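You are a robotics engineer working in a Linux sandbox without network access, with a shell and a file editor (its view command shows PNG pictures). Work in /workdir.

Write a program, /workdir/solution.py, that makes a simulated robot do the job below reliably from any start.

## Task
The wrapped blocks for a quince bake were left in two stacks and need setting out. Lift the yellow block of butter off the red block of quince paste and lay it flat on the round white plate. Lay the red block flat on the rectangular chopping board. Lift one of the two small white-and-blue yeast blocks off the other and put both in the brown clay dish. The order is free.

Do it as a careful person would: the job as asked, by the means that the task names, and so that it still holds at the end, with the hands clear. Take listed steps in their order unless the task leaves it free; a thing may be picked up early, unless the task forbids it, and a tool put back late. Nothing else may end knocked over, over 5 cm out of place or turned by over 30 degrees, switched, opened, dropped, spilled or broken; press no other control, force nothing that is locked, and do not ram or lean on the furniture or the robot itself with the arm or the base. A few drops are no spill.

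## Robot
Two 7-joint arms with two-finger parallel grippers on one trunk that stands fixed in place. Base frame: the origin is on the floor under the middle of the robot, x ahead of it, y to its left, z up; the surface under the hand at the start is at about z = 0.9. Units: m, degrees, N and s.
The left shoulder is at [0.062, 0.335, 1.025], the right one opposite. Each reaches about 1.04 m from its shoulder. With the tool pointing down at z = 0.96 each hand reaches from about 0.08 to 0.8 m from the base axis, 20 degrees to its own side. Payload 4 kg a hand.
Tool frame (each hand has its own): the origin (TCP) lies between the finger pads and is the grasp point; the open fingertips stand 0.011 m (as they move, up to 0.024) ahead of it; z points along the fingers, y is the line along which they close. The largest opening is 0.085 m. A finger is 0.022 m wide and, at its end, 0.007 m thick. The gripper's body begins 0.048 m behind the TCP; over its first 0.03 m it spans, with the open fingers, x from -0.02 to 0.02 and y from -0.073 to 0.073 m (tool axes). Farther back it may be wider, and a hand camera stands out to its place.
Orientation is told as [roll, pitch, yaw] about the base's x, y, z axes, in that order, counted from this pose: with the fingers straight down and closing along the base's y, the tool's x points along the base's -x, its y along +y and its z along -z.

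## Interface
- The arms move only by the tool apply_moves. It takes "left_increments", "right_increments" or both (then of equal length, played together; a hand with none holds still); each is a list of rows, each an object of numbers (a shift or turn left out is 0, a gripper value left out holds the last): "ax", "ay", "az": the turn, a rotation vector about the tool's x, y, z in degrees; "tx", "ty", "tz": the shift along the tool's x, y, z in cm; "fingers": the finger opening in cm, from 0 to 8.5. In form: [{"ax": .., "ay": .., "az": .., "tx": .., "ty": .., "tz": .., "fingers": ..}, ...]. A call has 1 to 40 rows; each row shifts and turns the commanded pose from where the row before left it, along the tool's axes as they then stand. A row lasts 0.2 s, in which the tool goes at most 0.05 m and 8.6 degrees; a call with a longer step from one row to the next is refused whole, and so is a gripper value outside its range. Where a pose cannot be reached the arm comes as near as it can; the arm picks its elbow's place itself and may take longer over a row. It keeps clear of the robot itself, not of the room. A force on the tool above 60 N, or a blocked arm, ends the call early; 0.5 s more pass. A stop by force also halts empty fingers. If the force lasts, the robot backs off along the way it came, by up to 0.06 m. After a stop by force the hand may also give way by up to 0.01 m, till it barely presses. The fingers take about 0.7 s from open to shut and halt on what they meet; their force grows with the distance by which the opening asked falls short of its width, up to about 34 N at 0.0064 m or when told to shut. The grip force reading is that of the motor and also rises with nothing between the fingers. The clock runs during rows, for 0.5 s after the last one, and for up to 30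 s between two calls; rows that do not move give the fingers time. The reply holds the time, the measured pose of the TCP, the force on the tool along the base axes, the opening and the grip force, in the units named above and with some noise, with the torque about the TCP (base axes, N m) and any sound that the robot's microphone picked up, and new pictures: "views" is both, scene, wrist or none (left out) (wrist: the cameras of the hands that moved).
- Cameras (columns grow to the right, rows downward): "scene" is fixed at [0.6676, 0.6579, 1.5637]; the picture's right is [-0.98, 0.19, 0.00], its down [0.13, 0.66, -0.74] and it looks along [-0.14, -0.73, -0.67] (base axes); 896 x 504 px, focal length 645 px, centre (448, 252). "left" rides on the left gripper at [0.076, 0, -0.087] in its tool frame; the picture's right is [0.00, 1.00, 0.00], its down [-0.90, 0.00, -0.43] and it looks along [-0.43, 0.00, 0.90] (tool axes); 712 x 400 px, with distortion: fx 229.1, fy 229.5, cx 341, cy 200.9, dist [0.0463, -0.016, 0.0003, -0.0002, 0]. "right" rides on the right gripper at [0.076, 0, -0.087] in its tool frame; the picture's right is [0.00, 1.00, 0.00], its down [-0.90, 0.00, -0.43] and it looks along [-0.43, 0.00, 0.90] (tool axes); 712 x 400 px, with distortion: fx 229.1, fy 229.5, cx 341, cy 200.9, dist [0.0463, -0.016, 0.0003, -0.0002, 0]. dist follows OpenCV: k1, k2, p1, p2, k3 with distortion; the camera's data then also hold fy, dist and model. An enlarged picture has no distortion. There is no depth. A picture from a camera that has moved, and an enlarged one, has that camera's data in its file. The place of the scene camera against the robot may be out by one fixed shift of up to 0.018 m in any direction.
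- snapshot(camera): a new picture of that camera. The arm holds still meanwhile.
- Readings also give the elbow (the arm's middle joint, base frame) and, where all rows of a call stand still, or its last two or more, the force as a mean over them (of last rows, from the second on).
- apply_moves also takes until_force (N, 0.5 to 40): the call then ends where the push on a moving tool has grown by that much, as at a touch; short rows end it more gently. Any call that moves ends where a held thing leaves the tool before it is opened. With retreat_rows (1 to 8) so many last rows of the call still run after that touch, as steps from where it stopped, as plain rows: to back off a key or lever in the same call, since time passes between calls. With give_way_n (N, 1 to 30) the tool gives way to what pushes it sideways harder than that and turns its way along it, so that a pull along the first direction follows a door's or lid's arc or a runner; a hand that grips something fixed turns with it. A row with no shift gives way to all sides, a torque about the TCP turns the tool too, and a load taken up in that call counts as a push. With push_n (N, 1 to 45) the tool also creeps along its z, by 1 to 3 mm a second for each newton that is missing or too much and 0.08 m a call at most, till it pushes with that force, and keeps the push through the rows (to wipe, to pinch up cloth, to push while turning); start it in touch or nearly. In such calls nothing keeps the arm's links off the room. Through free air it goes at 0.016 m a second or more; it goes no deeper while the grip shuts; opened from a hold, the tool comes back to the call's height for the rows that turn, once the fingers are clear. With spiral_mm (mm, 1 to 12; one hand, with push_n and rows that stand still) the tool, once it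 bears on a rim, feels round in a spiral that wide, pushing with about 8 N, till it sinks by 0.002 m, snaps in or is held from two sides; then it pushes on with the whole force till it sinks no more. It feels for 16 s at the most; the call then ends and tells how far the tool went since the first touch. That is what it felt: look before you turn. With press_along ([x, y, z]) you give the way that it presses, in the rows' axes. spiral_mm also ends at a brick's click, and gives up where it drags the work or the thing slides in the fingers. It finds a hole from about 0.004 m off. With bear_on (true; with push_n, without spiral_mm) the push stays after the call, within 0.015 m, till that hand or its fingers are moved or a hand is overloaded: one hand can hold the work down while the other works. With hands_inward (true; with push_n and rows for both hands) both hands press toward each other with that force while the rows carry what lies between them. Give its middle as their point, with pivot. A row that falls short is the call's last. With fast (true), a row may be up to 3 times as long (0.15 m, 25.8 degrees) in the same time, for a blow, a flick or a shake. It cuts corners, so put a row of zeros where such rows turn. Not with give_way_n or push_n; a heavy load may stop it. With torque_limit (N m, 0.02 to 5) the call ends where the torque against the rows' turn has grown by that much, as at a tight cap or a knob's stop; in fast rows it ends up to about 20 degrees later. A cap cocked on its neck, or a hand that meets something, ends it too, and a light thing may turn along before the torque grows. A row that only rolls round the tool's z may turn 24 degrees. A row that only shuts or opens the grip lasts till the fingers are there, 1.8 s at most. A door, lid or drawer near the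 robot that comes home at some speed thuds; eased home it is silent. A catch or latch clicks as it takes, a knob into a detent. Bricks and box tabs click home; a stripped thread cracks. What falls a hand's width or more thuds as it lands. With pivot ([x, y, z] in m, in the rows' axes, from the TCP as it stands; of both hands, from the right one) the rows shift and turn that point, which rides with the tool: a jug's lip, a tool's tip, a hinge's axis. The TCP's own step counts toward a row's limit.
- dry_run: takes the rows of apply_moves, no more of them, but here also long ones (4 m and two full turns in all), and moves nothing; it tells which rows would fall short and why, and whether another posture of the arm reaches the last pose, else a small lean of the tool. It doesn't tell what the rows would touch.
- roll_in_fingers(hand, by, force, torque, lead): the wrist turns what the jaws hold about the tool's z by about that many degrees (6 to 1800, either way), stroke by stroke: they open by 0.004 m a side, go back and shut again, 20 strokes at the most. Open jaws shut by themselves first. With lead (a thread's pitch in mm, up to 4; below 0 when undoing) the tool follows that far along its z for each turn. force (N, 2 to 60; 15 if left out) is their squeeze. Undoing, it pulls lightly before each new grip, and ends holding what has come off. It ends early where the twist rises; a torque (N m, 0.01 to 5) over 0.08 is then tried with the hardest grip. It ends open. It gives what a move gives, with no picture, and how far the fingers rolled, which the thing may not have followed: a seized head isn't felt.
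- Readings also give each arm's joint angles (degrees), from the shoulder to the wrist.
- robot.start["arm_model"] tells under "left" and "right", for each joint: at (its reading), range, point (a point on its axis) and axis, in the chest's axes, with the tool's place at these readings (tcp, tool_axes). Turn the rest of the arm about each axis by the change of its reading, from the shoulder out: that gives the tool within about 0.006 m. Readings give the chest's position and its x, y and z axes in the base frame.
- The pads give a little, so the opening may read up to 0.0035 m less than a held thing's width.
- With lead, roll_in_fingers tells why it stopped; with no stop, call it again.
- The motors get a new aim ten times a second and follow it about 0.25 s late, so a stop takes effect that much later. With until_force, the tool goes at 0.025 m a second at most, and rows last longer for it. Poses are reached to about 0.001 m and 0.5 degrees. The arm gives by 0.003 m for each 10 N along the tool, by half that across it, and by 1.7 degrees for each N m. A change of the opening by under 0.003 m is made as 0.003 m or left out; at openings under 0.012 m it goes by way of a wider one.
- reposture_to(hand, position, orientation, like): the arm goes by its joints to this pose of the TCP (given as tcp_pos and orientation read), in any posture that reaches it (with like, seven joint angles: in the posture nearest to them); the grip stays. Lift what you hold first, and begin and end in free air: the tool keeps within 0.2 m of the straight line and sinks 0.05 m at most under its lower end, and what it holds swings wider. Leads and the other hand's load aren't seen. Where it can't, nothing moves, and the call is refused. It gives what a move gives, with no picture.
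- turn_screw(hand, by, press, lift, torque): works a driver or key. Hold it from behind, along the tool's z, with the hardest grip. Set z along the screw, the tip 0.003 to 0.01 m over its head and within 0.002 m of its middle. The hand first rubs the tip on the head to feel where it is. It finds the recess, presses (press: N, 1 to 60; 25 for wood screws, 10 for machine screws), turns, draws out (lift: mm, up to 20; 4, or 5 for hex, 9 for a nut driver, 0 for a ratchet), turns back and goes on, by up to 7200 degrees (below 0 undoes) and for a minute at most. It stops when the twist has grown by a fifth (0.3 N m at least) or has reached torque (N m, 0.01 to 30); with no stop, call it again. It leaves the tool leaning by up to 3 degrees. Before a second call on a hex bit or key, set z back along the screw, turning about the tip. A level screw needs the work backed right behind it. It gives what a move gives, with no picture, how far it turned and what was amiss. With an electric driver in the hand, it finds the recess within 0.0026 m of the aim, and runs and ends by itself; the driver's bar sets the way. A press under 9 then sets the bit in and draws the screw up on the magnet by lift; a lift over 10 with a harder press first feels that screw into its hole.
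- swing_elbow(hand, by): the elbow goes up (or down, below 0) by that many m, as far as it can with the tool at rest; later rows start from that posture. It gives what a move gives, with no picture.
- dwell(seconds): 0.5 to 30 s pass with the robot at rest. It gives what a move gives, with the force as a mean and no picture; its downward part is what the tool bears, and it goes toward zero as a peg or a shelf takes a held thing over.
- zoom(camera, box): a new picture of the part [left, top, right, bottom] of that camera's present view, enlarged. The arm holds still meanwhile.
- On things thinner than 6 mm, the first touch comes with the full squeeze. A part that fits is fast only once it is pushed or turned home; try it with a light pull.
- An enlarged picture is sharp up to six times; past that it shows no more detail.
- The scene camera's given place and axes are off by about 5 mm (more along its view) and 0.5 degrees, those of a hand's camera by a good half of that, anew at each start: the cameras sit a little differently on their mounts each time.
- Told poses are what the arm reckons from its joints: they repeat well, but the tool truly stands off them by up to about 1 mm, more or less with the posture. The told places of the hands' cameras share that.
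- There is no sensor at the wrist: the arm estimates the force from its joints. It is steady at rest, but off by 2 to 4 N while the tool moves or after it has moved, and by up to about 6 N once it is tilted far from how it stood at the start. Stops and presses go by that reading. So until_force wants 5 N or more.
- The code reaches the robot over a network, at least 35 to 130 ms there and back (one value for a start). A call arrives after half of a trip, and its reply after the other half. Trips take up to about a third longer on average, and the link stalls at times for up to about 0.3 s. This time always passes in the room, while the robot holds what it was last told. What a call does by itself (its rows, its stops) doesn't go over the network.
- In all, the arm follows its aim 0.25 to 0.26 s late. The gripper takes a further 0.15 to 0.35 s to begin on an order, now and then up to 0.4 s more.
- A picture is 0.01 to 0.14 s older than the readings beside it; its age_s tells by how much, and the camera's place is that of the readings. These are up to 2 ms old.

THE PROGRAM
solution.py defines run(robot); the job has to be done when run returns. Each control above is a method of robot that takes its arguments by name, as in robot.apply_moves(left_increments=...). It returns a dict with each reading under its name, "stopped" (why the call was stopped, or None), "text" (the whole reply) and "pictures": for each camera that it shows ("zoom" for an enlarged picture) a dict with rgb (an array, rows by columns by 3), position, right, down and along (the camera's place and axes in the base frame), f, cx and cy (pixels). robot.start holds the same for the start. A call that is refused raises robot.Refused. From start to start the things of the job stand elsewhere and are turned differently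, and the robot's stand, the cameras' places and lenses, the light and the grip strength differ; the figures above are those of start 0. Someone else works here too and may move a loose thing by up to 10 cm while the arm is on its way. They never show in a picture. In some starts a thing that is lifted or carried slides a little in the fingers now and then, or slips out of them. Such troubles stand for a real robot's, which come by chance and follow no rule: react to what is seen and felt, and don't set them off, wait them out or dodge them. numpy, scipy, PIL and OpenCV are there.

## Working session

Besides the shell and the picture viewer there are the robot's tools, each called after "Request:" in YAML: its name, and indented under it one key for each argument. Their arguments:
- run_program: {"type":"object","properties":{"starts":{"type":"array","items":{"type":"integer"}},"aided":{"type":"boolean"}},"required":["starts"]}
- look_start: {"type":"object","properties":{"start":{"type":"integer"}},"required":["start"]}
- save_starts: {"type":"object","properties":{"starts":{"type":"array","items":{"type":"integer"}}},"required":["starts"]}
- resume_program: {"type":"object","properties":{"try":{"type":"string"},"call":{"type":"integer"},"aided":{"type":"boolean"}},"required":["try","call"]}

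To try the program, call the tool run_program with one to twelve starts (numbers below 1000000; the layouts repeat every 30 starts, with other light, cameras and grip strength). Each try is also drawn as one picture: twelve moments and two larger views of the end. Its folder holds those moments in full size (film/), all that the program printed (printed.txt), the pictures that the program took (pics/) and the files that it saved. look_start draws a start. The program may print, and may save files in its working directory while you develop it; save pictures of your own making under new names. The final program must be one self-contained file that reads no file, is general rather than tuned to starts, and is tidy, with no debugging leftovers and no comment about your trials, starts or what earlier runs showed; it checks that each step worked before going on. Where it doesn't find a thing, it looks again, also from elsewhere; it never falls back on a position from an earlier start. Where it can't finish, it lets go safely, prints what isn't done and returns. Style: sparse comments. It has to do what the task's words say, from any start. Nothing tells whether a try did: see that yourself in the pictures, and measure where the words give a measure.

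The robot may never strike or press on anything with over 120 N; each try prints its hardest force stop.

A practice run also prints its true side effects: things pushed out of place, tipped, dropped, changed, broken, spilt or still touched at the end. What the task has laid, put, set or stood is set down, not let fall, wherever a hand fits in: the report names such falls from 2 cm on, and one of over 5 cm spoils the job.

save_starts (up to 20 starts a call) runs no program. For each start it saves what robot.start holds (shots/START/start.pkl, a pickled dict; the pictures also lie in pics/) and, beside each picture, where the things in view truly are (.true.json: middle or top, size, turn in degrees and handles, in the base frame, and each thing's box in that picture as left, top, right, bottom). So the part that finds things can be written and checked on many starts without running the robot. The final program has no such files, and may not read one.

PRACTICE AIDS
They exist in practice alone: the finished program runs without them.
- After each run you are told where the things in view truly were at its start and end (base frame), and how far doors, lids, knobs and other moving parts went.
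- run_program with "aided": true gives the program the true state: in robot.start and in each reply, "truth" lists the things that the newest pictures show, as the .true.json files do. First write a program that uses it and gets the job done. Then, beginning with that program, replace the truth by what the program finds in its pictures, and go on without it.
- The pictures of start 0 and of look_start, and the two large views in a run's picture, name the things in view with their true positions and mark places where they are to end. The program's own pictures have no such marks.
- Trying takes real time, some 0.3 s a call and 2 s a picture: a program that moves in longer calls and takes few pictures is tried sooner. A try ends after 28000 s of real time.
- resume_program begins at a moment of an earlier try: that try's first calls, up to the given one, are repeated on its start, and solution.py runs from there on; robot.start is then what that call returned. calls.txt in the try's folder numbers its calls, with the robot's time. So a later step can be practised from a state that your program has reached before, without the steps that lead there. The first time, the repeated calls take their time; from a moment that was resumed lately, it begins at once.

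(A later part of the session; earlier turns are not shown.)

```bash
cd /workdir && cat build.sh && cat src/a_head.py src/b_vision.py
```

```text
#!/bin/bash
cd /workdir; cat src/[a-e]_*.py > solution.py
for x in "$@"; do cat src/$x.py >> solution.py; done
python3 -m py_compile solution.py
"""Set out the wrapped blocks: butter on the plate, quince paste on the board, yeast in the dish.

Things are found by fitting their known shapes to their outlines in the hand cameras' pictures.
"""
import itertools
from dataclasses import dataclass, replace
from functools import lru_cache

import cv2
import numpy as np
from scipy.ndimage import maximum_filter
from scipy.spatial.transform import Rotation

COUNTER = 0.9
SIZE = {
    "butter": (0.10, 0.06, 0.04),
    "quince": (0.11, 0.07, 0.05),
    "yeast": (0.04, 0.035, 0.035),
    "plate": (0.189, 0.189, 0.015),
    "dish": (0.143, 0.143, 0.04),
    "board": (0.279, 0.199, 0.017),
}
PLACE_OF = {"butter": "plate", "quince": "board", "yeast": "dish"}
# Height above the counter by distance from the middle.
PROFILE = {
    "plate": ((0.0, 0.06, 0.085, 0.095), (0.008, 0.009, 0.02, 0.02)),
    "dish": ((0.0, 0.055, 0.066, 0.072), (0.006, 0.006, 0.042, 0.042)),
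}
FOOT_RADIUS = {"plate": 0.055, "dish": 0.06}
EDGE_RADIUS = 0.0072
UP = np.array([0.0, 0.0, 1.0])
SIGNS = np.array(list(itertools.product((-1.0, 1.0), repeat=3)))


# ---------------------------------------------------------------- shapes

def turn(axis, degrees):
    return Rotation.from_rotvec(np.multiply(axis, degrees), degrees=True).as_matrix()


def wrap(degrees):
    return (degrees + 180) % 360 - 180


def bearing(vector):
    return np.degrees(np.arctan2(vector[1], vector[0]))


def toward(degrees):
    return np.array([np.cos(np.radians(degrees)), np.sin(np.radians(degrees)), 0.0])


def apart(a, b):
    return float(np.hypot(a[0] - b[0], a[1] - b[1]))


def lattice(low, high, step):
    """Points that fill a box."""
    lines = [np.linspace(a, b, int(np.ceil(abs(b - a) / step)) + 1) for a, b in zip(low, high)]
    return np.stack(np.meshgrid(*lines), -1).reshape(-1, len(lines))


@lru_cache(maxsize=None)
def hull_of(kind, size):
    half = np.array(size) / 2
    if kind in PROFILE:
        ring = np.array([toward(a) for a in range(0, 360, 8)])
        return np.vstack([ring * half[0] + UP * half[2], ring * FOOT_RADIUS[kind] - UP * half[2]])
    if kind == "board":
        arc = np.array([toward(a) for a in range(0, 91, 15)])
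        return np.vstack([s * (half + 0.02 * (arc - [1, 1, 0])) for s in SIGNS])
    ball = lattice((0, 0, 0), (1, 1, 1), 0.5)[1:]
    ball /= np.linalg.norm(ball, axis=1, keepdims=True)
    return np.vstack([s * (half + EDGE_RADIUS * (ball - 1)) for s in SIGNS])


@dataclass(eq=False)
class Thing:
    kind: str
    pos: np.ndarray
    rot: np.ndarray
    size: tuple
    match: float = 0.0

    def hull(self):
        return self.pos + hull_of(self.kind, self.size) @ self.rot.T

    @property
    def top(self):
        return self.hull()[:, 2].max()

    @property
    def bottom(self):
        return self.hull()[:, 2].min()

    @property
    def upright_axis(self):
        """The axis that is to point up. Yeast may lie on any face."""
        return int(np.argmax(abs(self.rot[2]))) if self.kind == "yeast" else 2

    @property
    def up(self):
        axis = self.rot[:, self.upright_axis]
        return axis if axis[2] >= 0 else -axis

    @property
    def tilt(self):
        return np.degrees(np.arccos(min(1.0, self.up[2])))

    def gap(self, points):
        """Distance of each point from the thing, below zero inside it."""
        local = (points - self.pos) @ self.rot
        if self.kind in PROFILE:
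            radius = np.hypot(local[:, 0], local[:, 1])
            radii, heights = PROFILE[self.kind]
            height = points[:, 2] - COUNTER
            above = height - np.interp(radius, radii, heights)
            inward = np.interp(height, heights[1:3], radii[1:3]) - radius
            on_wall = (height > heights[1]) & (height < heights[2])
            above = np.where(on_wall, np.minimum(height - heights[1], inward), above)
            outer = np.interp(height, (0, heights[-1]), (FOOT_RADIUS[self.kind] + 0.004, radii[-1]))
            return np.maximum(above, radius - (outer if self.kind == "dish" else radii[-1]))
        excess = abs(local) - np.array(self.size) / 2
        return np.linalg.norm(np.maximum(excess, 0), axis=1) + np.minimum(excess.max(1), 0)


def fingertip_lead(opening):
    """How far the fingertips stand ahead of the TCP."""
    return np.sqrt(0.057 ** 2 - max(opening / 2 - 0.005, 0) ** 2) - 0.033


def hand_boxes(opening):
    """Fingers, their links, the gripper's body and the camera as boxes in the tool's frame."""
    inner, tip = opening / 2, fingertip_lead(opening)
    boxes = []
    for s in (-1, 1):
        boxes += [((-0.011, s * inner, tip - 0.02), (0.011, s * (inner + 0.008), tip)),
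                  ((-0.013, s * inner, tip - 0.04), (0.013, s * (inner + 0.015), tip - 0.02)),
                  ((-0.02, s * (inner + 0.003), -0.048), (0.02, s * (inner + 0.03), tip - 0.045))]
    return boxes + [((-0.02, -0.073, -0.078), (0.02, 0.073, -0.048)),
                    ((-0.065, -0.045, -0.16), (0.1, 0.045, -0.08))]


# ---------------------------------------------------------------- vision

GOOD_MATCH = 0.7
# How far a fit may shift (m) and turn (rad) a thing, along and about three axes.
SLIDING = (0.05, 0.05, 1e-5, 1e-5, 1e-5, 1.0)
NEARLY_SLIDING = (0.05, 0.05, 0.003, 1e-5, 1e-5, 1.0)
LEVEL = (0.05, 0.05, 0.02, 1e-5, 1e-5, 1.0)
FREE = (0.05, 0.05, 0.02, 0.2, 0.2, 1.0)
# How far from the outline (m) edges are sought, in each round of a fit.
COARSE = (0.014, 0.012, 0.007)
FINE = (0.006, 0.005, 0.004, 0.003, 0.003)


def ramp(x, a, b):
    return np.clip((x - a) / (b - a), 0, 1)


def colour_maps(rgb):
    """For each kind of thing, how well each pixel's colour suits it."""
    hue, sat, val = cv2.split(cv2.cvtColor(rgb, cv2.COLOR_RGB2HSV))

    def hues(low, high, soft):
        return ramp(abs(wrap(hue - (low + high) / 2)), (high - low) / 2 + soft, (high - low) / 2)

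    white = ramp(sat, 0.36, 0.24) * ramp(val, 0.45, 0.65)
    blue = hues(218, 236, 6) * ramp(sat, 0.2, 0.3)
    ink = blue * ramp(val + 0.25 * ramp(sat, 0.55, 0.65), 0.55, 0.68)
    wood = hues(28, 62, 6) * ramp(sat, 0.08, 0.14)
    grey = ramp(sat, 0.26, 0.18) * ramp(val, 0.3, 0.48)
    tinted = hues(215, 385, 20) * ramp(sat, 0.4, 0.26) * ramp(rgb[..., 0], 0.4, 0.6)
    yellow = hues(47, 165, 8) * ramp(sat, 0.02, 0.08) + hues(36, 47, 5) * ramp(sat, 0.25, 0.35)
    glaring = ramp(rgb.min(2), 0.9, 0.96) * ramp(rgb[..., 2] - rgb[..., 0], 0.015, 0)
    return {
        "butter": np.maximum(np.minimum(yellow, 1) * ramp(val, 0.12, 0.22), 0.7 * glaring),
        "quince": hues(-20, 6, 8) * ramp(sat, 0.2, 0.32) * ramp(val, 0.22, 0.36),
        "yeast": np.max([grey, tinted, ink, white * ramp(rgb[..., 0], 0.6, 0.75)], axis=0) * (1 - wood),
        "plate": np.max([white, grey, blue * ramp(val + sat, 0.8, 0.95)], axis=0),
        "dish": hues(4, 22, 14) * ramp(sat, 0.22, 0.42) * ramp(val, 0.1, 0.25),
        "board": hues(22, 62, 8) * ramp(sat, 0.02, 0.07) * ramp(sat, 0.7, 0.55) * ramp(val, 0.3, 0.45),
    }


class View:
    """An enlarged (so undistorted) picture, with the hand that took it masked out."""

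    def __init__(self, picture, tcp, axes, opening, trim):
        self.axes = np.array([picture[k] for k in ("right", "down", "along")])
        self.eye = picture["position"] + trim * self.axes[2]
        self.focal = picture["f"]
        self.centre = np.array([picture["cx"], picture["cy"]]) - 0.5
        self.rgb = cv2.GaussianBlur(picture["rgb"].astype(np.float32) / 255, (0, 0), 0.8)
        self.colours = colour_maps(self.rgb)
        self.tcp, self.across, self.opening = tcp, axes[:, 1], opening
        *self.fingers, self.palm, _ = (
            tcp + (np.add(low, high) / 2 + SIGNS * (abs(np.subtract(high, low)) / 2 + 0.003)) @ axes.T
            for low, high in hand_boxes(opening))

    def project(self, points):
        local = (points - self.eye) @ self.axes.T
        depth = np.maximum(local[:, 2], 0.005)
        return local[:, :2] / depth[:, None] * self.focal + self.centre, depth

    def visible(self, blocks, thing=None):
        """Where the picture is not covered by these blocks or the hand. Fingers don't hide a thing between them."""
        covers = [self.palm] + [replace(b, size=tuple(np.add(b.size, 0.005))).hull() for b in blocks]
        if thing is None or abs((thing.hull() - self.tcp) @ self.across).max() > self.opening / 2 + 0.008:
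            covers += self.fingers
        mask = np.ones(self.rgb.shape[:2], np.float32)
        for points in covers:
            cv2.fillConvexPoly(mask, cv2.convexHull(self.project(points)[0].astype(np.int32)), 0)
        return mask

    def patterns(self, patches):
        """What the picture shows at each patch of points, freed of brightness and contrast."""
        pixels = self.project(patches.reshape(-1, 3))[0].reshape(len(patches), -1, 2).astype(np.float32)
        shades = np.sqrt(cv2.remap(self.rgb, pixels, None, cv2.INTER_LINEAR))
        shades = (shades - shades.mean(1, keepdims=True)).reshape(len(patches), -1)
        return shades / (np.linalg.norm(shades, axis=1, keepdims=True) + 1e-6)

    def from_above(self, image, corner, cell, shape):
        """The image laid onto a level grid whose first cell is at corner."""
        plane = self.axes @ np.column_stack([[cell, 0, 0], [0, cell, 0], corner - self.eye])
        lens = np.array([[self.focal, 0, self.centre[0]], [0, self.focal, self.centre[1]], [0, 0, 1]])
        return cv2.warpPerspective(image, lens @ plane, shape, flags=cv2.INTER_LINEAR | cv2.WARP_INVERSE_MAP)

    def outline(self, thing, count=80):
        """Points along the thing's outline, with their outward normals in the picture."""
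        points = thing.hull()
        pixels, depth = self.project(points)
        ring = cv2.convexHull(pixels.astype(np.float32), returnPoints=False)[:, 0]
        ring = np.append(ring, ring[0])
        sides = np.diff(pixels[ring], axis=0)
        lengths = np.linalg.norm(sides, axis=1)
        ends = np.cumsum(lengths)
        at = (np.arange(count) + 0.5) / count * ends[-1]
        side = np.searchsorted(ends, at)
        a, b = ring[side], ring[side + 1]
        share = 1 - (ends[side] - at) / lengths[side]
        share = share * depth[a] / (share * depth[a] + (1 - share) * depth[b])
        normals = sides[side][:, ::-1] * [1, -1] / lengths[side, None]
        return points[a] + share[:, None] * (points[b] - points[a]), normals

    def edges(self, thing, mask, reach):
        """Seek the thing's edge within reach of each visible outline point.

        Gives the offsets found, their strengths, their slopes by the thing's
        shift and turn, and the size of a pixel there.
        """
        points, normals = self.outline(thing)
        pixels, depth = self.project(points)
        grain = depth / self.focal
        step = max(reach / 12, 0.0004, np.median(grain) / 3)
        half, band = int(np.ceil(reach / step)), max(3, int(0.002 / step))
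        along = np.arange(-half - band, half + band + 1) * step
        spots = (pixels[:, None] + normals[:, None] * (along / grain[:, None])[..., None]).astype(np.float32)
        colour, rgb, clear = (cv2.remap(image, spots, None, cv2.INTER_LINEAR)
                              for image in (self.colours[thing.kind], self.rgb, mask))
        mid = np.arange(band, band + 2 * half + 1)
        total = np.cumsum(np.pad(colour, ((0, 0), (1, 0))), axis=1)
        inside = (total[:, mid] - total[:, mid - band]) / band
        outside = (total[:, mid + band + 1] - total[:, mid + 1]) / band
        jump = np.linalg.norm(rgb[:, mid + 2] - rgb[:, mid - 2], axis=2)
        strength = (0.3 * inside + 0.7 * np.maximum(inside - outside, 0)) * jump / (jump + 0.08)
        strength *= (clear[:, mid - band] > 0.99) & (clear[:, mid + band] > 0.99)
        best = np.argmax(strength * (1 - 0.4 * (along[mid] / reach) ** 2), axis=1)
        seen = clear[:, half:half + 2 * band + 1].min(1) > 0.99
        slant = (normals * (pixels - self.centre)).sum(1) / self.focal
        push = np.column_stack([normals, -slant]) @ self.axes
        slopes = np.hstack([push, np.cross(points - thing.pos, push)])
        return along[mid][best][seen], strength[np.arange(len(best)), best][seen], slopes[seen], grain[seen]


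def fit(thing, views, slack, others=(), reaches=FINE):
    """Move the thing, as far as slack allows, till its outline lies on the pictures' edges."""
    masks = [view.visible([b for b in others if hides(b, thing, view)], thing) for view in views]
    prior = np.diag((0.002 / np.array(slack)) ** 2)
    moved = np.zeros(6)
    for reach in reaches:
        offset, strength, slopes, _ = map(np.concatenate, zip(*(
            view.edges(thing, mask, reach) for view, mask in zip(views, masks))))
        step = np.zeros(6)
        for scale in (reach, reach / 2, reach / 4):
            weight = strength / (1 + ((offset - slopes @ step) / scale) ** 2) ** 2
            weighted = slopes.T * weight
            step = np.linalg.solve(weighted @ slopes + prior, weighted @ offset - prior @ moved)
        moved += step
        thing = replace(thing, pos=thing.pos + step[:3], rot=Rotation.from_rotvec(step[3:]).as_matrix() @ thing.rot)
    matches = [match(thing, view, mask) for view, mask in zip(views, masks)]
    return replace(thing, match=(min(matches) + np.mean(matches)) / 2)


def at_height(thing, height, view):
    """The thing moved along the camera's axis, where a camera errs most, to that height."""
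    along = view.axes[2]
    return replace(thing, pos=thing.pos + along * (height - thing.pos[2]) / along[2])


def slid(thing, views, others):
    """The thing fitted to the views at the height that it has."""
    found = fit(fit(thing, views, SLIDING, others, COARSE), views, NEARLY_SLIDING, others)
    return at_height(found, thing.pos[2], views[-1])


def posed(guess, views, others):
    """The block fitted in height too, and leaning if that suits the views clearly better."""
    level = fit(fit(guess, views, SLIDING, others, COARSE), views, LEVEL, others)
    if not 0.2 < level.match < 0.92:
        return level
    hinges = np.delete(level.rot.T, level.upright_axis, axis=0)
    turns = [turn(hinge, angle) for hinge in hinges for angle in (-20, 20)] if level.match > 0.55 else []
    leaning = max((fit(replace(level, rot=rot @ level.rot), views, FREE, others, COARSE[2:] + FINE)
                   for rot in [np.eye(3)] + turns), key=lambda t: t.match)
    least_tilt, least_gain = (15, 0.15) if level.kind == "yeast" else (5, 0.06)
    return leaning if leaning.tilt > least_tilt and leaning.match > level.match + least_gain else level


def hides(block, thing, view):
    nearer = np.linalg.norm(block.pos - view.eye) < np.linalg.norm(thing.pos - view.eye)
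    return block.kind in PLACE_OF and (nearer or thing.kind not in PLACE_OF)


def match(thing, view, mask):
    """The share of the visible outline that lies on a clear edge, allowing for the dish's glaze."""
    offset, strength, _, grain = view.edges(thing, mask, 0.004)
    tolerance = 0.0015 + grain + 0.005 * thing.size[0]
    share = (ramp(strength, 0.1, 0.5) * np.exp(-(offset / tolerance) ** 2)).sum() / max(len(offset), 28)
    return float(share / 0.75 if thing.kind == "dish" else share)


def rests(kind):
    """Size and turn for each way in which a thing of this kind may lie."""
    size = SIZE[kind]
    ways = [(size, np.eye(3))]
    if kind in PLACE_OF:
        on_side = (size, turn((1, 0, 0), 90))
        stacked = (size[:2] + (2 * size[2],), np.eye(3))
        ways += [stacked if kind == "yeast" else on_side, (size, turn((0, 1, 0), 90))]
    return ways


def stencil(kind, length, width, yaw, cell):
    """Weights that reward the thing's colour just inside its top's rim and punish it just outside."""
    line = np.arange(-int(length / cell * 0.7) - 4, int(length / cell * 0.7) + 5) * cell
    x, y = np.meshgrid(line, line)
    if kind in PROFILE:
        out = np.hypot(x, y) - length / 2
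    else:
        c, s, _ = toward(yaw)
        out = np.maximum(abs(c * x + s * y) - length / 2, abs(c * y - s * x) - width / 2)
    inner, outer = (out < 0) & (out > -0.016), (out > 0.002) & (out < 0.012)
    return (inner / inner.sum() - 0.6 * outer / outer.sum()).astype(np.float32)


def guesses(kind, views, middle, span, others):
    """The likeliest poses within span of middle, judged by colour alone."""
    cell = 0.003 if kind in PLACE_OF else 0.005
    cells = int(2 * span / cell)
    floors = {"butter": (0.005, 0.03, 0.05), "quince": (0.0, 0.018), "yeast": (0.003, 0.025)}.get(kind, (0.0,))
    found = []
    for (size, rot), floor in itertools.product(rests(kind), floors):
        length, width, height = abs(rot) @ size
        corner = np.array([middle[0] - span, middle[1] - span, COUNTER + floor + height])
        cover = [b for b in others if b.kind in PLACE_OF and (kind not in PLACE_OF or b.top > corner[2] - 0.01)]
        evidence = sum(view.from_above((view.colours[kind] - 0.4) * view.visible(cover), corner, cell, (cells, cells))
                       for view in views)
        yaws = [0] if kind in PROFILE else range(0, 180, 10 if kind == "board" else 15)
        scores = np.array([cv2.filter2D(evidence, -1, stencil(kind, max(length, width), min(length, width), yaw, cell),
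                                        borderType=cv2.BORDER_CONSTANT) for yaw in yaws])
        best = scores.max(0)
        peaks = np.argwhere((best == maximum_filter(best, 15)) & (best > 0.08 * len(views)))
        for row, col in sorted(peaks, key=lambda p: -best[p[0], p[1]])[:3]:
            pos = corner + [col * cell, row * cell, -height / 2]
            yaw = yaws[scores[:, row, col].argmax()] + (90 if width > length else 0)
            found += [(best[row, col], Thing(kind, pos, turn(UP, yaw + extra) @ rot, size))
                      for extra in ((0, 90) if 0 < abs(length - width) < 0.01 else (0,))]
    return [thing for _, thing in sorted(found, key=lambda f: -f[0])[:20]]
```

```bash
cd /workdir && cat src/c_arm.py src/d_plan.py
```

```text
# ---------------------------------------------------------------- arms

DOWN = np.diag([1.0, -1.0, -1.0])
UNTURNED = np.diag([-1.0, 1.0, -1.0])
FULL_OPENING = 0.085
SAFE_HEIGHT = 1.035
UPPER_ARM, FOREARM, WRIST_TO_TCP = 0.421, 0.314, 0.31
CAMERA_LEAN = 25
EASY_JOINTS = [0, 5, 0, 60, 0, 97, 10]


class Trouble(Exception):
    """A step did not work out; the block has to be looked at afresh."""


class DeadEnd(Trouble):
    """A trouble that trying again seldom mends."""


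def tried(action, *arguments, **options):
    """Do something whose failure must not keep the next step from being done."""
    try:
        action(*arguments, **options)
    except Trouble as trouble:
        print(trouble)


def attitude(heading, lean, roll=0.0):
    """Tool axes with the camera on the side of heading and the fingers leaning that way."""
    return Rotation.from_euler("ZYX", [heading, -lean, roll], degrees=True).as_matrix() @ DOWN


def angles_of(rot, near):
    heading, pitch, roll = Rotation.from_matrix(rot @ DOWN).as_euler("ZYX", degrees=True)
    return np.array([near + wrap(heading - near), -pitch, roll])


def backed(pos, rot, distance):
    return pos - rot[:, 2] * distance, rot


def raised(pos, rot, height):
    """The pose drawn back along the fingers till the TCP is at least that high."""
    return backed(pos, rot, max(0.0, height - pos[2]) / max(-rot[2, 2], 0.5))


class Arm:
    def __init__(self, robot, side):
        self.robot, self.side = robot, side
        self.sign = 1 if side == "left" else -1
        self.shoulder = np.array([0.062, 0.335 * self.sign, 1.025])
        self.rest = np.array([0.465, 0.35 * self.sign, 1.32]), attitude(-10 * self.sign, 23)
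        self.read(robot.start)
        self.lens = robot.start["pictures"][side]
        self.trim = 0.0
        self.hampered = False
        self.eye = self.rot.T @ (self.lens["position"] - self.pos)
        self.eye_axes = np.array([self.lens[k] for k in ("right", "down", "along")]) @ self.rot

    def read(self, reply):
        self.pos = np.array(reply[self.side + "_tcp_pos"])
        self.rot = Rotation.from_euler("xyz", reply[self.side + "_orientation"], degrees=True).as_matrix() @ UNTURNED
        joints = reply[self.side + "_joint angles"]
        self.angles = angles_of(self.rot, bearing(self.pos - self.shoulder) - self.sign * joints[6])
        self.winding = max(abs(joints[0]), abs(joints[2]))
        self.opening = reply[self.side + "_gripper_width"]
        self.squeeze = reply[self.side + "_gripper_force"]

    def strain(self, pos, rot):
        """Zero for an easy pose, more near the arm's limits, infinite beyond them."""
        to_wrist = pos - WRIST_TO_TCP * rot[:, 2] - self.shoulder
        span = np.linalg.norm(to_wrist)
        twist = abs(wrap(bearing(rot[:, 0]) - bearing(to_wrist)))
        if not 0.29 < span < 0.718 or twist > 140:
            return np.inf
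        droop = np.arccos((span ** 2 + FOREARM ** 2 - UPPER_ARM ** 2) / (2 * span * FOREARM))
        slope = np.arcsin(to_wrist[2] / span) - droop
        forearm = toward(bearing(to_wrist)) * np.cos(slope) + UP * np.sin(slope)
        bend = np.degrees(np.arccos(np.clip(forearm @ rot[:, 2], -1, 1)))
        if bend > 110:
            return np.inf
        return 2 * ramp(span, 0.66, 0.718) ** 2 + ramp(twist, 20, 140) + ramp(bend, 25, 5)

    def effort(self, pos, rot):
        """The strain of working at a pose: there, lifting from it and drawing back."""
        poses = (pos, rot), (pos + 0.07 * UP, rot), raised(pos, rot, SAFE_HEIGHT)
        return max(self.strain(*pose) for pose in poses)

    def call(self, control, **arguments):
        try:
            return control(**arguments)
        except self.robot.Refused as refusal:
            raise Trouble(refusal) from refusal

    def play(self, rows, **options):
        for first in range(0, len(rows), 40):
            reply = self.call(self.robot.apply_moves, **{self.side + "_increments": rows[first:first + 40]}, **options)
            self.read(reply)
            if reply["stopped"]:
                return reply["stopped"]
        return None

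    def move(self, way, step=0.04, touch=None):
        """Go through the poses. With touch (N), stop at a contact and tell whether there was one."""
        rows, pos, angles = [], self.pos, self.angles
        for goal, rot in way:
            shift, swing = goal - pos, angles_of(rot, bearing(goal - self.shoulder)) - angles
            count = int(np.ceil(max(np.linalg.norm(shift) / step, abs(swing).sum() / 8, 1)))
            for i in range(count):
                before, after = (attitude(*(angles + swing * k / count)) for k in (i, i + 1))
                spin = Rotation.from_matrix(before.T @ after).as_rotvec(degrees=True)
                values = [*(before.T @ shift * 100 / count), *spin]
                rows.append(dict(zip(("tx", "ty", "tz", "ax", "ay", "az"), map(float, values))))
            pos, angles = goal, angles + swing
        stopped = self.play(rows, **({"until_force": touch} if touch else {}))
        if stopped and "left the tool" in stopped:
            raise Trouble("it has slipped out")
        if stopped and touch:
            return True
        if stopped or np.linalg.norm(self.pos - pos) > 0.008 or abs(self.angles - angles).max() > 5:
            self.hampered = True
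            raise Trouble(stopped or f"the {self.side} arm fell short")
        return False

    def travel(self, pos, rot):
        """Go to a pose by way of a height that clears all the blocks."""
        way = [(pos, rot)]
        if pos[2] < SAFE_HEIGHT - 0.002:
            way.insert(0, raised(pos, rot, SAFE_HEIGHT))
        if self.pos[2] < SAFE_HEIGHT - 0.002:
            way.insert(0, raised(self.pos, self.rot, SAFE_HEIGHT))
        self.move(way)

    def is_parked(self):
        return np.linalg.norm(self.pos - self.rest[0]) < 0.01 and abs(self.rot - self.rest[1]).max() < 0.05

    def park(self):
        """Go to rest, and into an easy posture if the arm was hampered or its shoulder has drifted."""
        if not self.is_parked():
            tried(self.travel, *self.rest)
            if self.hampered or self.winding > 45:
                tried(self.unwind)
        if not self.is_parked():
            raise Trouble(f"the {self.side} arm does not get out of the way")

    def unwind(self):
        pos, rot = self.rest
        orientation = Rotation.from_matrix(rot @ UNTURNED).as_euler("xyz", degrees=True)
        self.read(self.call(self.robot.reposture_to, hand=self.side, position=pos.tolist(),
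                            orientation=orientation.tolist(), like=EASY_JOINTS))
        self.hampered = False

    def set_fingers(self, *openings):
        self.play([{"fingers": float(100 * np.clip(opening, 0, FULL_OPENING))} for opening in openings])

    def grasp(self, width, force):
        """Close on a block in small stages till the grip has that force, or the block begins to give."""
        for overlap in (0.004, 0.005, 0.006, 0.007):
            self.set_fingers(width + 0.004, width - overlap)
            if self.squeeze > force or self.opening < width - 0.0022:
                break
        if abs(self.opening - width) > 0.005 or self.squeeze < 5:
            raise Trouble("the fingers did not close on it")

    def hover(self, eye):
        """Bring the camera as near to that place as the arm reaches, looking down."""
        if self.hampered or self.winding > 125:
            self.park()
        heading = bearing(eye - self.shoulder)
        rot = attitude(heading, CAMERA_LEAN)
        pos = eye - rot @ self.eye
        while apart(pos, self.shoulder) > 0.5 and self.strain(pos, rot) > 1:
            pos = pos - 0.01 * toward(heading)
        self.travel(pos, rot)

    def look(self, point, radius):
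        """An enlarged picture of what lies within radius of the point."""
        height, width = self.lens["rgb"].shape[:2]
        local = self.eye_axes @ (self.rot.T @ (point - self.pos) - self.eye)
        scale = self.lens["f"] / max(local[2], 0.05)
        half = min(radius * scale / height, 0.5) * np.array([width, height])
        middle = np.clip(local[:2] * scale + [self.lens["cx"], self.lens["cy"]], half, [width, height] - half)
        box = [int(v) for v in (*(middle - half), *(middle + half))]
        picture = self.call(self.robot.zoom, camera=self.side, box=box)["pictures"]["zoom"]
        return View(picture, self.pos, self.rot, self.opening, self.trim)


# ---------------------------------------------------------------- planning

CARRY_CLEARANCE = 0.035
HEIGHT_DOUBT = 0.013
STACKED_AT = {"butter": SIZE["quince"][2], "yeast": SIZE["yeast"][2]}


@dataclass
class Grip:
    pos: np.ndarray
    rot: np.ndarray
    width: float
    opening: float = FULL_OPENING


@lru_cache(maxsize=64)
def hand_points(opening):
    boxes = hand_boxes(opening)
    return np.vstack([lattice(low, high, 0.008 if high[2] > -0.03 else 0.02) for low, high in boxes])


def clearance(points, others):
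    return min([points[:, 2].min() - COUNTER] + [thing.gap(points).min() for thing in others])


def hand_clearance(pos, rot, width, opening, others):
    """The least room round the hand on its way in or out, and with the fingers shut."""
    states = [(width, 0.0)] + [(opening, back) for back in (0.0, 0.015, 0.03, 0.05)]
    points = np.vstack([hand_points(round(gape, 3)) - UP * back for gape, back in states])
    return clearance(pos + points @ rot.T, [t for t in others if apart(t.pos, pos) < 0.32])


def floor_of(thing):
    """The height at which something rests on or in the thing."""
    return COUNTER + PROFILE[thing.kind][1][1] if thing.kind in PROFILE else thing.top


def distance_outside(thing, point):
    """How far the point lies outside the thing's footprint, below zero within it."""
    footprint = cv2.convexHull(thing.hull()[:, :2].astype(np.float32))
    return -cv2.pointPolygonTest(footprint, (float(point[0]), float(point[1])), True)


def height_over_support(block, others):
    """How far the block's underside is above what may bear it."""
    floors = [floor_of(t) for t in others if distance_outside(t, block.pos) < 0]
    floors.append(COUNTER + STACKED_AT.get(block.kind, 0))
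    return block.bottom - max([COUNTER] + [floor for floor in floors if floor < block.bottom + HEIGHT_DOUBT])


def is_stacked(block):
    height = STACKED_AT.get(block.kind, np.inf)
    return block.tilt < 1 and abs(block.bottom - COUNTER - height) < HEIGHT_DOUBT


def oddness(block, others):
    """How unlikely it is that a block lies so: leaning, on end or borne by nothing."""
    if block.tilt > 1:
        return 0.06 if any(t.gap(block.hull()).min() < 0.008 for t in others) else 0.25
    return 0.04 * (block.upright_axis != 2) + 0.12 * (abs(height_over_support(block, others)) > HEIGHT_DOUBT)


def lies_in(block, place):
    """Whether the block rests wholly on or in the place, and flat where that is asked."""
    if abs(block.bottom - floor_of(place)) > HEIGHT_DOUBT:
        return False
    if place.kind == "dish":
        return apart(block.pos, place.pos) < 0.045
    if block.tilt > 9:
        return False
    if place.kind == "plate":
        return apart(block.pos, place.pos) < 0.009
    return all(distance_outside(place, corner) < -0.01 for corner in block.hull()[::13])


def grips(block):
    """Ways to take the block from above, each with a cost."""
    k, up = block.upright_axis, block.up
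    height = block.size[k]
    closing = [j for j in range(3) if j != k and block.size[j] < 0.075]
    leans = (25, 35, 45, 12, 0) + (52,) * (block.tilt > 45)
    for j, sign, lean, shallower, off_middle in itertools.product(
            closing, (1, -1), leans, (0, 0.006, 0.012), (0, -0.007, 0.007, -0.013, 0.013)):
        width, across = block.size[j], sign * block.rot[:, j]
        ahead = np.cross(up, across)
        cos, sin, _ = toward(lean)
        tip = fingertip_lead(width) * cos + 0.011 * sin
        rise = max(tip + 0.005 - height / 2, height / 2 - 0.034 * cos + 0.02 * sin) + shallower
        pos = block.pos + rise * up + (off_middle - 0.5 * rise * sin / cos) * ahead
        rot = np.column_stack([ahead, across, -up]) @ turn((0, 1, 0), lean)
        _, true_lean, roll = angles_of(rot, 0)
        if rise < height / 2 + 0.004 and -45 < true_lean < 60 and abs(roll) < 40:
            cost = (abs(lean - CAMERA_LEAN) + abs(true_lean - CAMERA_LEAN)) / 50
            yield cost + 100 * shallower + 200 * abs(off_middle) + 40 * (width - min(block.size)), Grip(pos, rot, width)


def spots(block, place, others):
    """Where the block may be set down: cost, position and the hand's heading."""
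    if place.kind == "plate":
        return [(0.0, place.pos, heading) for heading in range(-150, 180, 15)]
    if place.kind == "board":
        square = bearing(place.rot[:, 0])
        return [(15 * nearer + (0.6 if off % 90 else 0), place.pos - [nearer, 0, 0], square + off)
                for nearer in (0, 0.012, 0.024) for off in range(0, 360, 15)]
    mates = [t for t in others if t.kind == "yeast" and apart(t.pos, place.pos) < 0.07]
    found = []
    for side, radius in itertools.product(range(0, 360, 10), (0.02, 0.023, 0.026, 0.029) if mates else (0.023,)):
        pos = place.pos + radius * toward(side)
        room = 0.056 - np.hypot(radius + 0.019, 0.016)
        for mate in mates:
            rim = lattice((-0.02, -0.019, 0), (0.02, 0.019, 0), 0.007) @ turn(UP, side).T
            room = min(room, mate.gap(rim + [*pos[:2], mate.pos[2]]).min())
        if room > 0.002:
            costs = {180: 0.0, 0: 0.3, 90: 0.8, 270: 0.8} if mates else {0: 0.0, 180: 0.3}
            found += [(cost - 400 * room, pos, side + off) for off, cost in costs.items()]
    return found


def set_downs(arm, block, pos, rot, place, others):
    """Hand poses, each with a cost, that rest a block held so flat on its place."""
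    up = rot.T @ block.up
    level = attitude(0, np.degrees(np.arctan2(up[0], -up[2])))
    local = (block.hull() - pos) @ rot
    for cost, spot, heading in spots(block, place, others):
        new_rot = turn(UP, heading) @ level
        hull = local @ new_rot.T
        new_pos = np.append(spot[:2] - hull[:, :2].mean(0), floor_of(place) - hull[:, 2].min())
        cost += arm.effort(new_pos, new_rot)
        if cost < np.inf:
            yield cost, new_pos, new_rot


def best_set_down(arm, block, pos, rot, width, place, others):
    """The cheapest set-down with room for the hand: cost, position and axes, or None."""
    for cost, new_pos, new_rot in sorted(set_downs(arm, block, pos, rot, place, others), key=lambda s: s[0])[:80]:
        if hand_clearance(new_pos, new_rot, width, width + 0.01, others) > 0.001:
            return cost, new_pos, new_rot
    return None


def best_grip(arm, block, place, others):
    """The easiest grip with which this arm can both take the block and set it down, or None."""
    options = [(cost + arm.effort(grip.pos, grip.rot), grip) for cost, grip in grips(block)]
    workable = []
    for cost, grip in sorted(options, key=lambda o: o[0]):
        if cost == np.inf or len(workable) == 4:
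            break
        for opening in (grip.width + 0.03, grip.width + 0.02, grip.width + 0.009):
            grip.opening = min(opening, FULL_OPENING)
            room = hand_clearance(grip.pos, grip.rot, grip.width, grip.opening, others)
            if room > 0.004:
                break
        set_down = room > 0.0005 and best_set_down(arm, block, grip.pos, grip.rot, grip.width, place, others)
        if set_down:
            workable.append((cost + set_down[0] + 2 * ramp(room, 0.004, 0), grip))
    return min(workable, key=lambda w: w[0])[1] if workable else None


def carry_way(arm, block, pos, rot, others):
    """Poses that take the held block to above pos, low but clear of things even if it slides down."""
    hang = max(arm.pos[2] - block.bottom, 0.025) + CARRY_CLEARANCE
    swing = angles_of(rot, bearing(pos - arm.shoulder)) - arm.angles
    way = []
    for share in np.linspace(0, 1, int(apart(pos, arm.pos) / 0.03) + 2):
        point = arm.pos + share * (pos - arm.pos)
        point[2] = hang + max([COUNTER] + [t.top for t in others if distance_outside(t, point) < 0.09])
        way.append((point, attitude(*(arm.angles + share * swing))))
    return way
```

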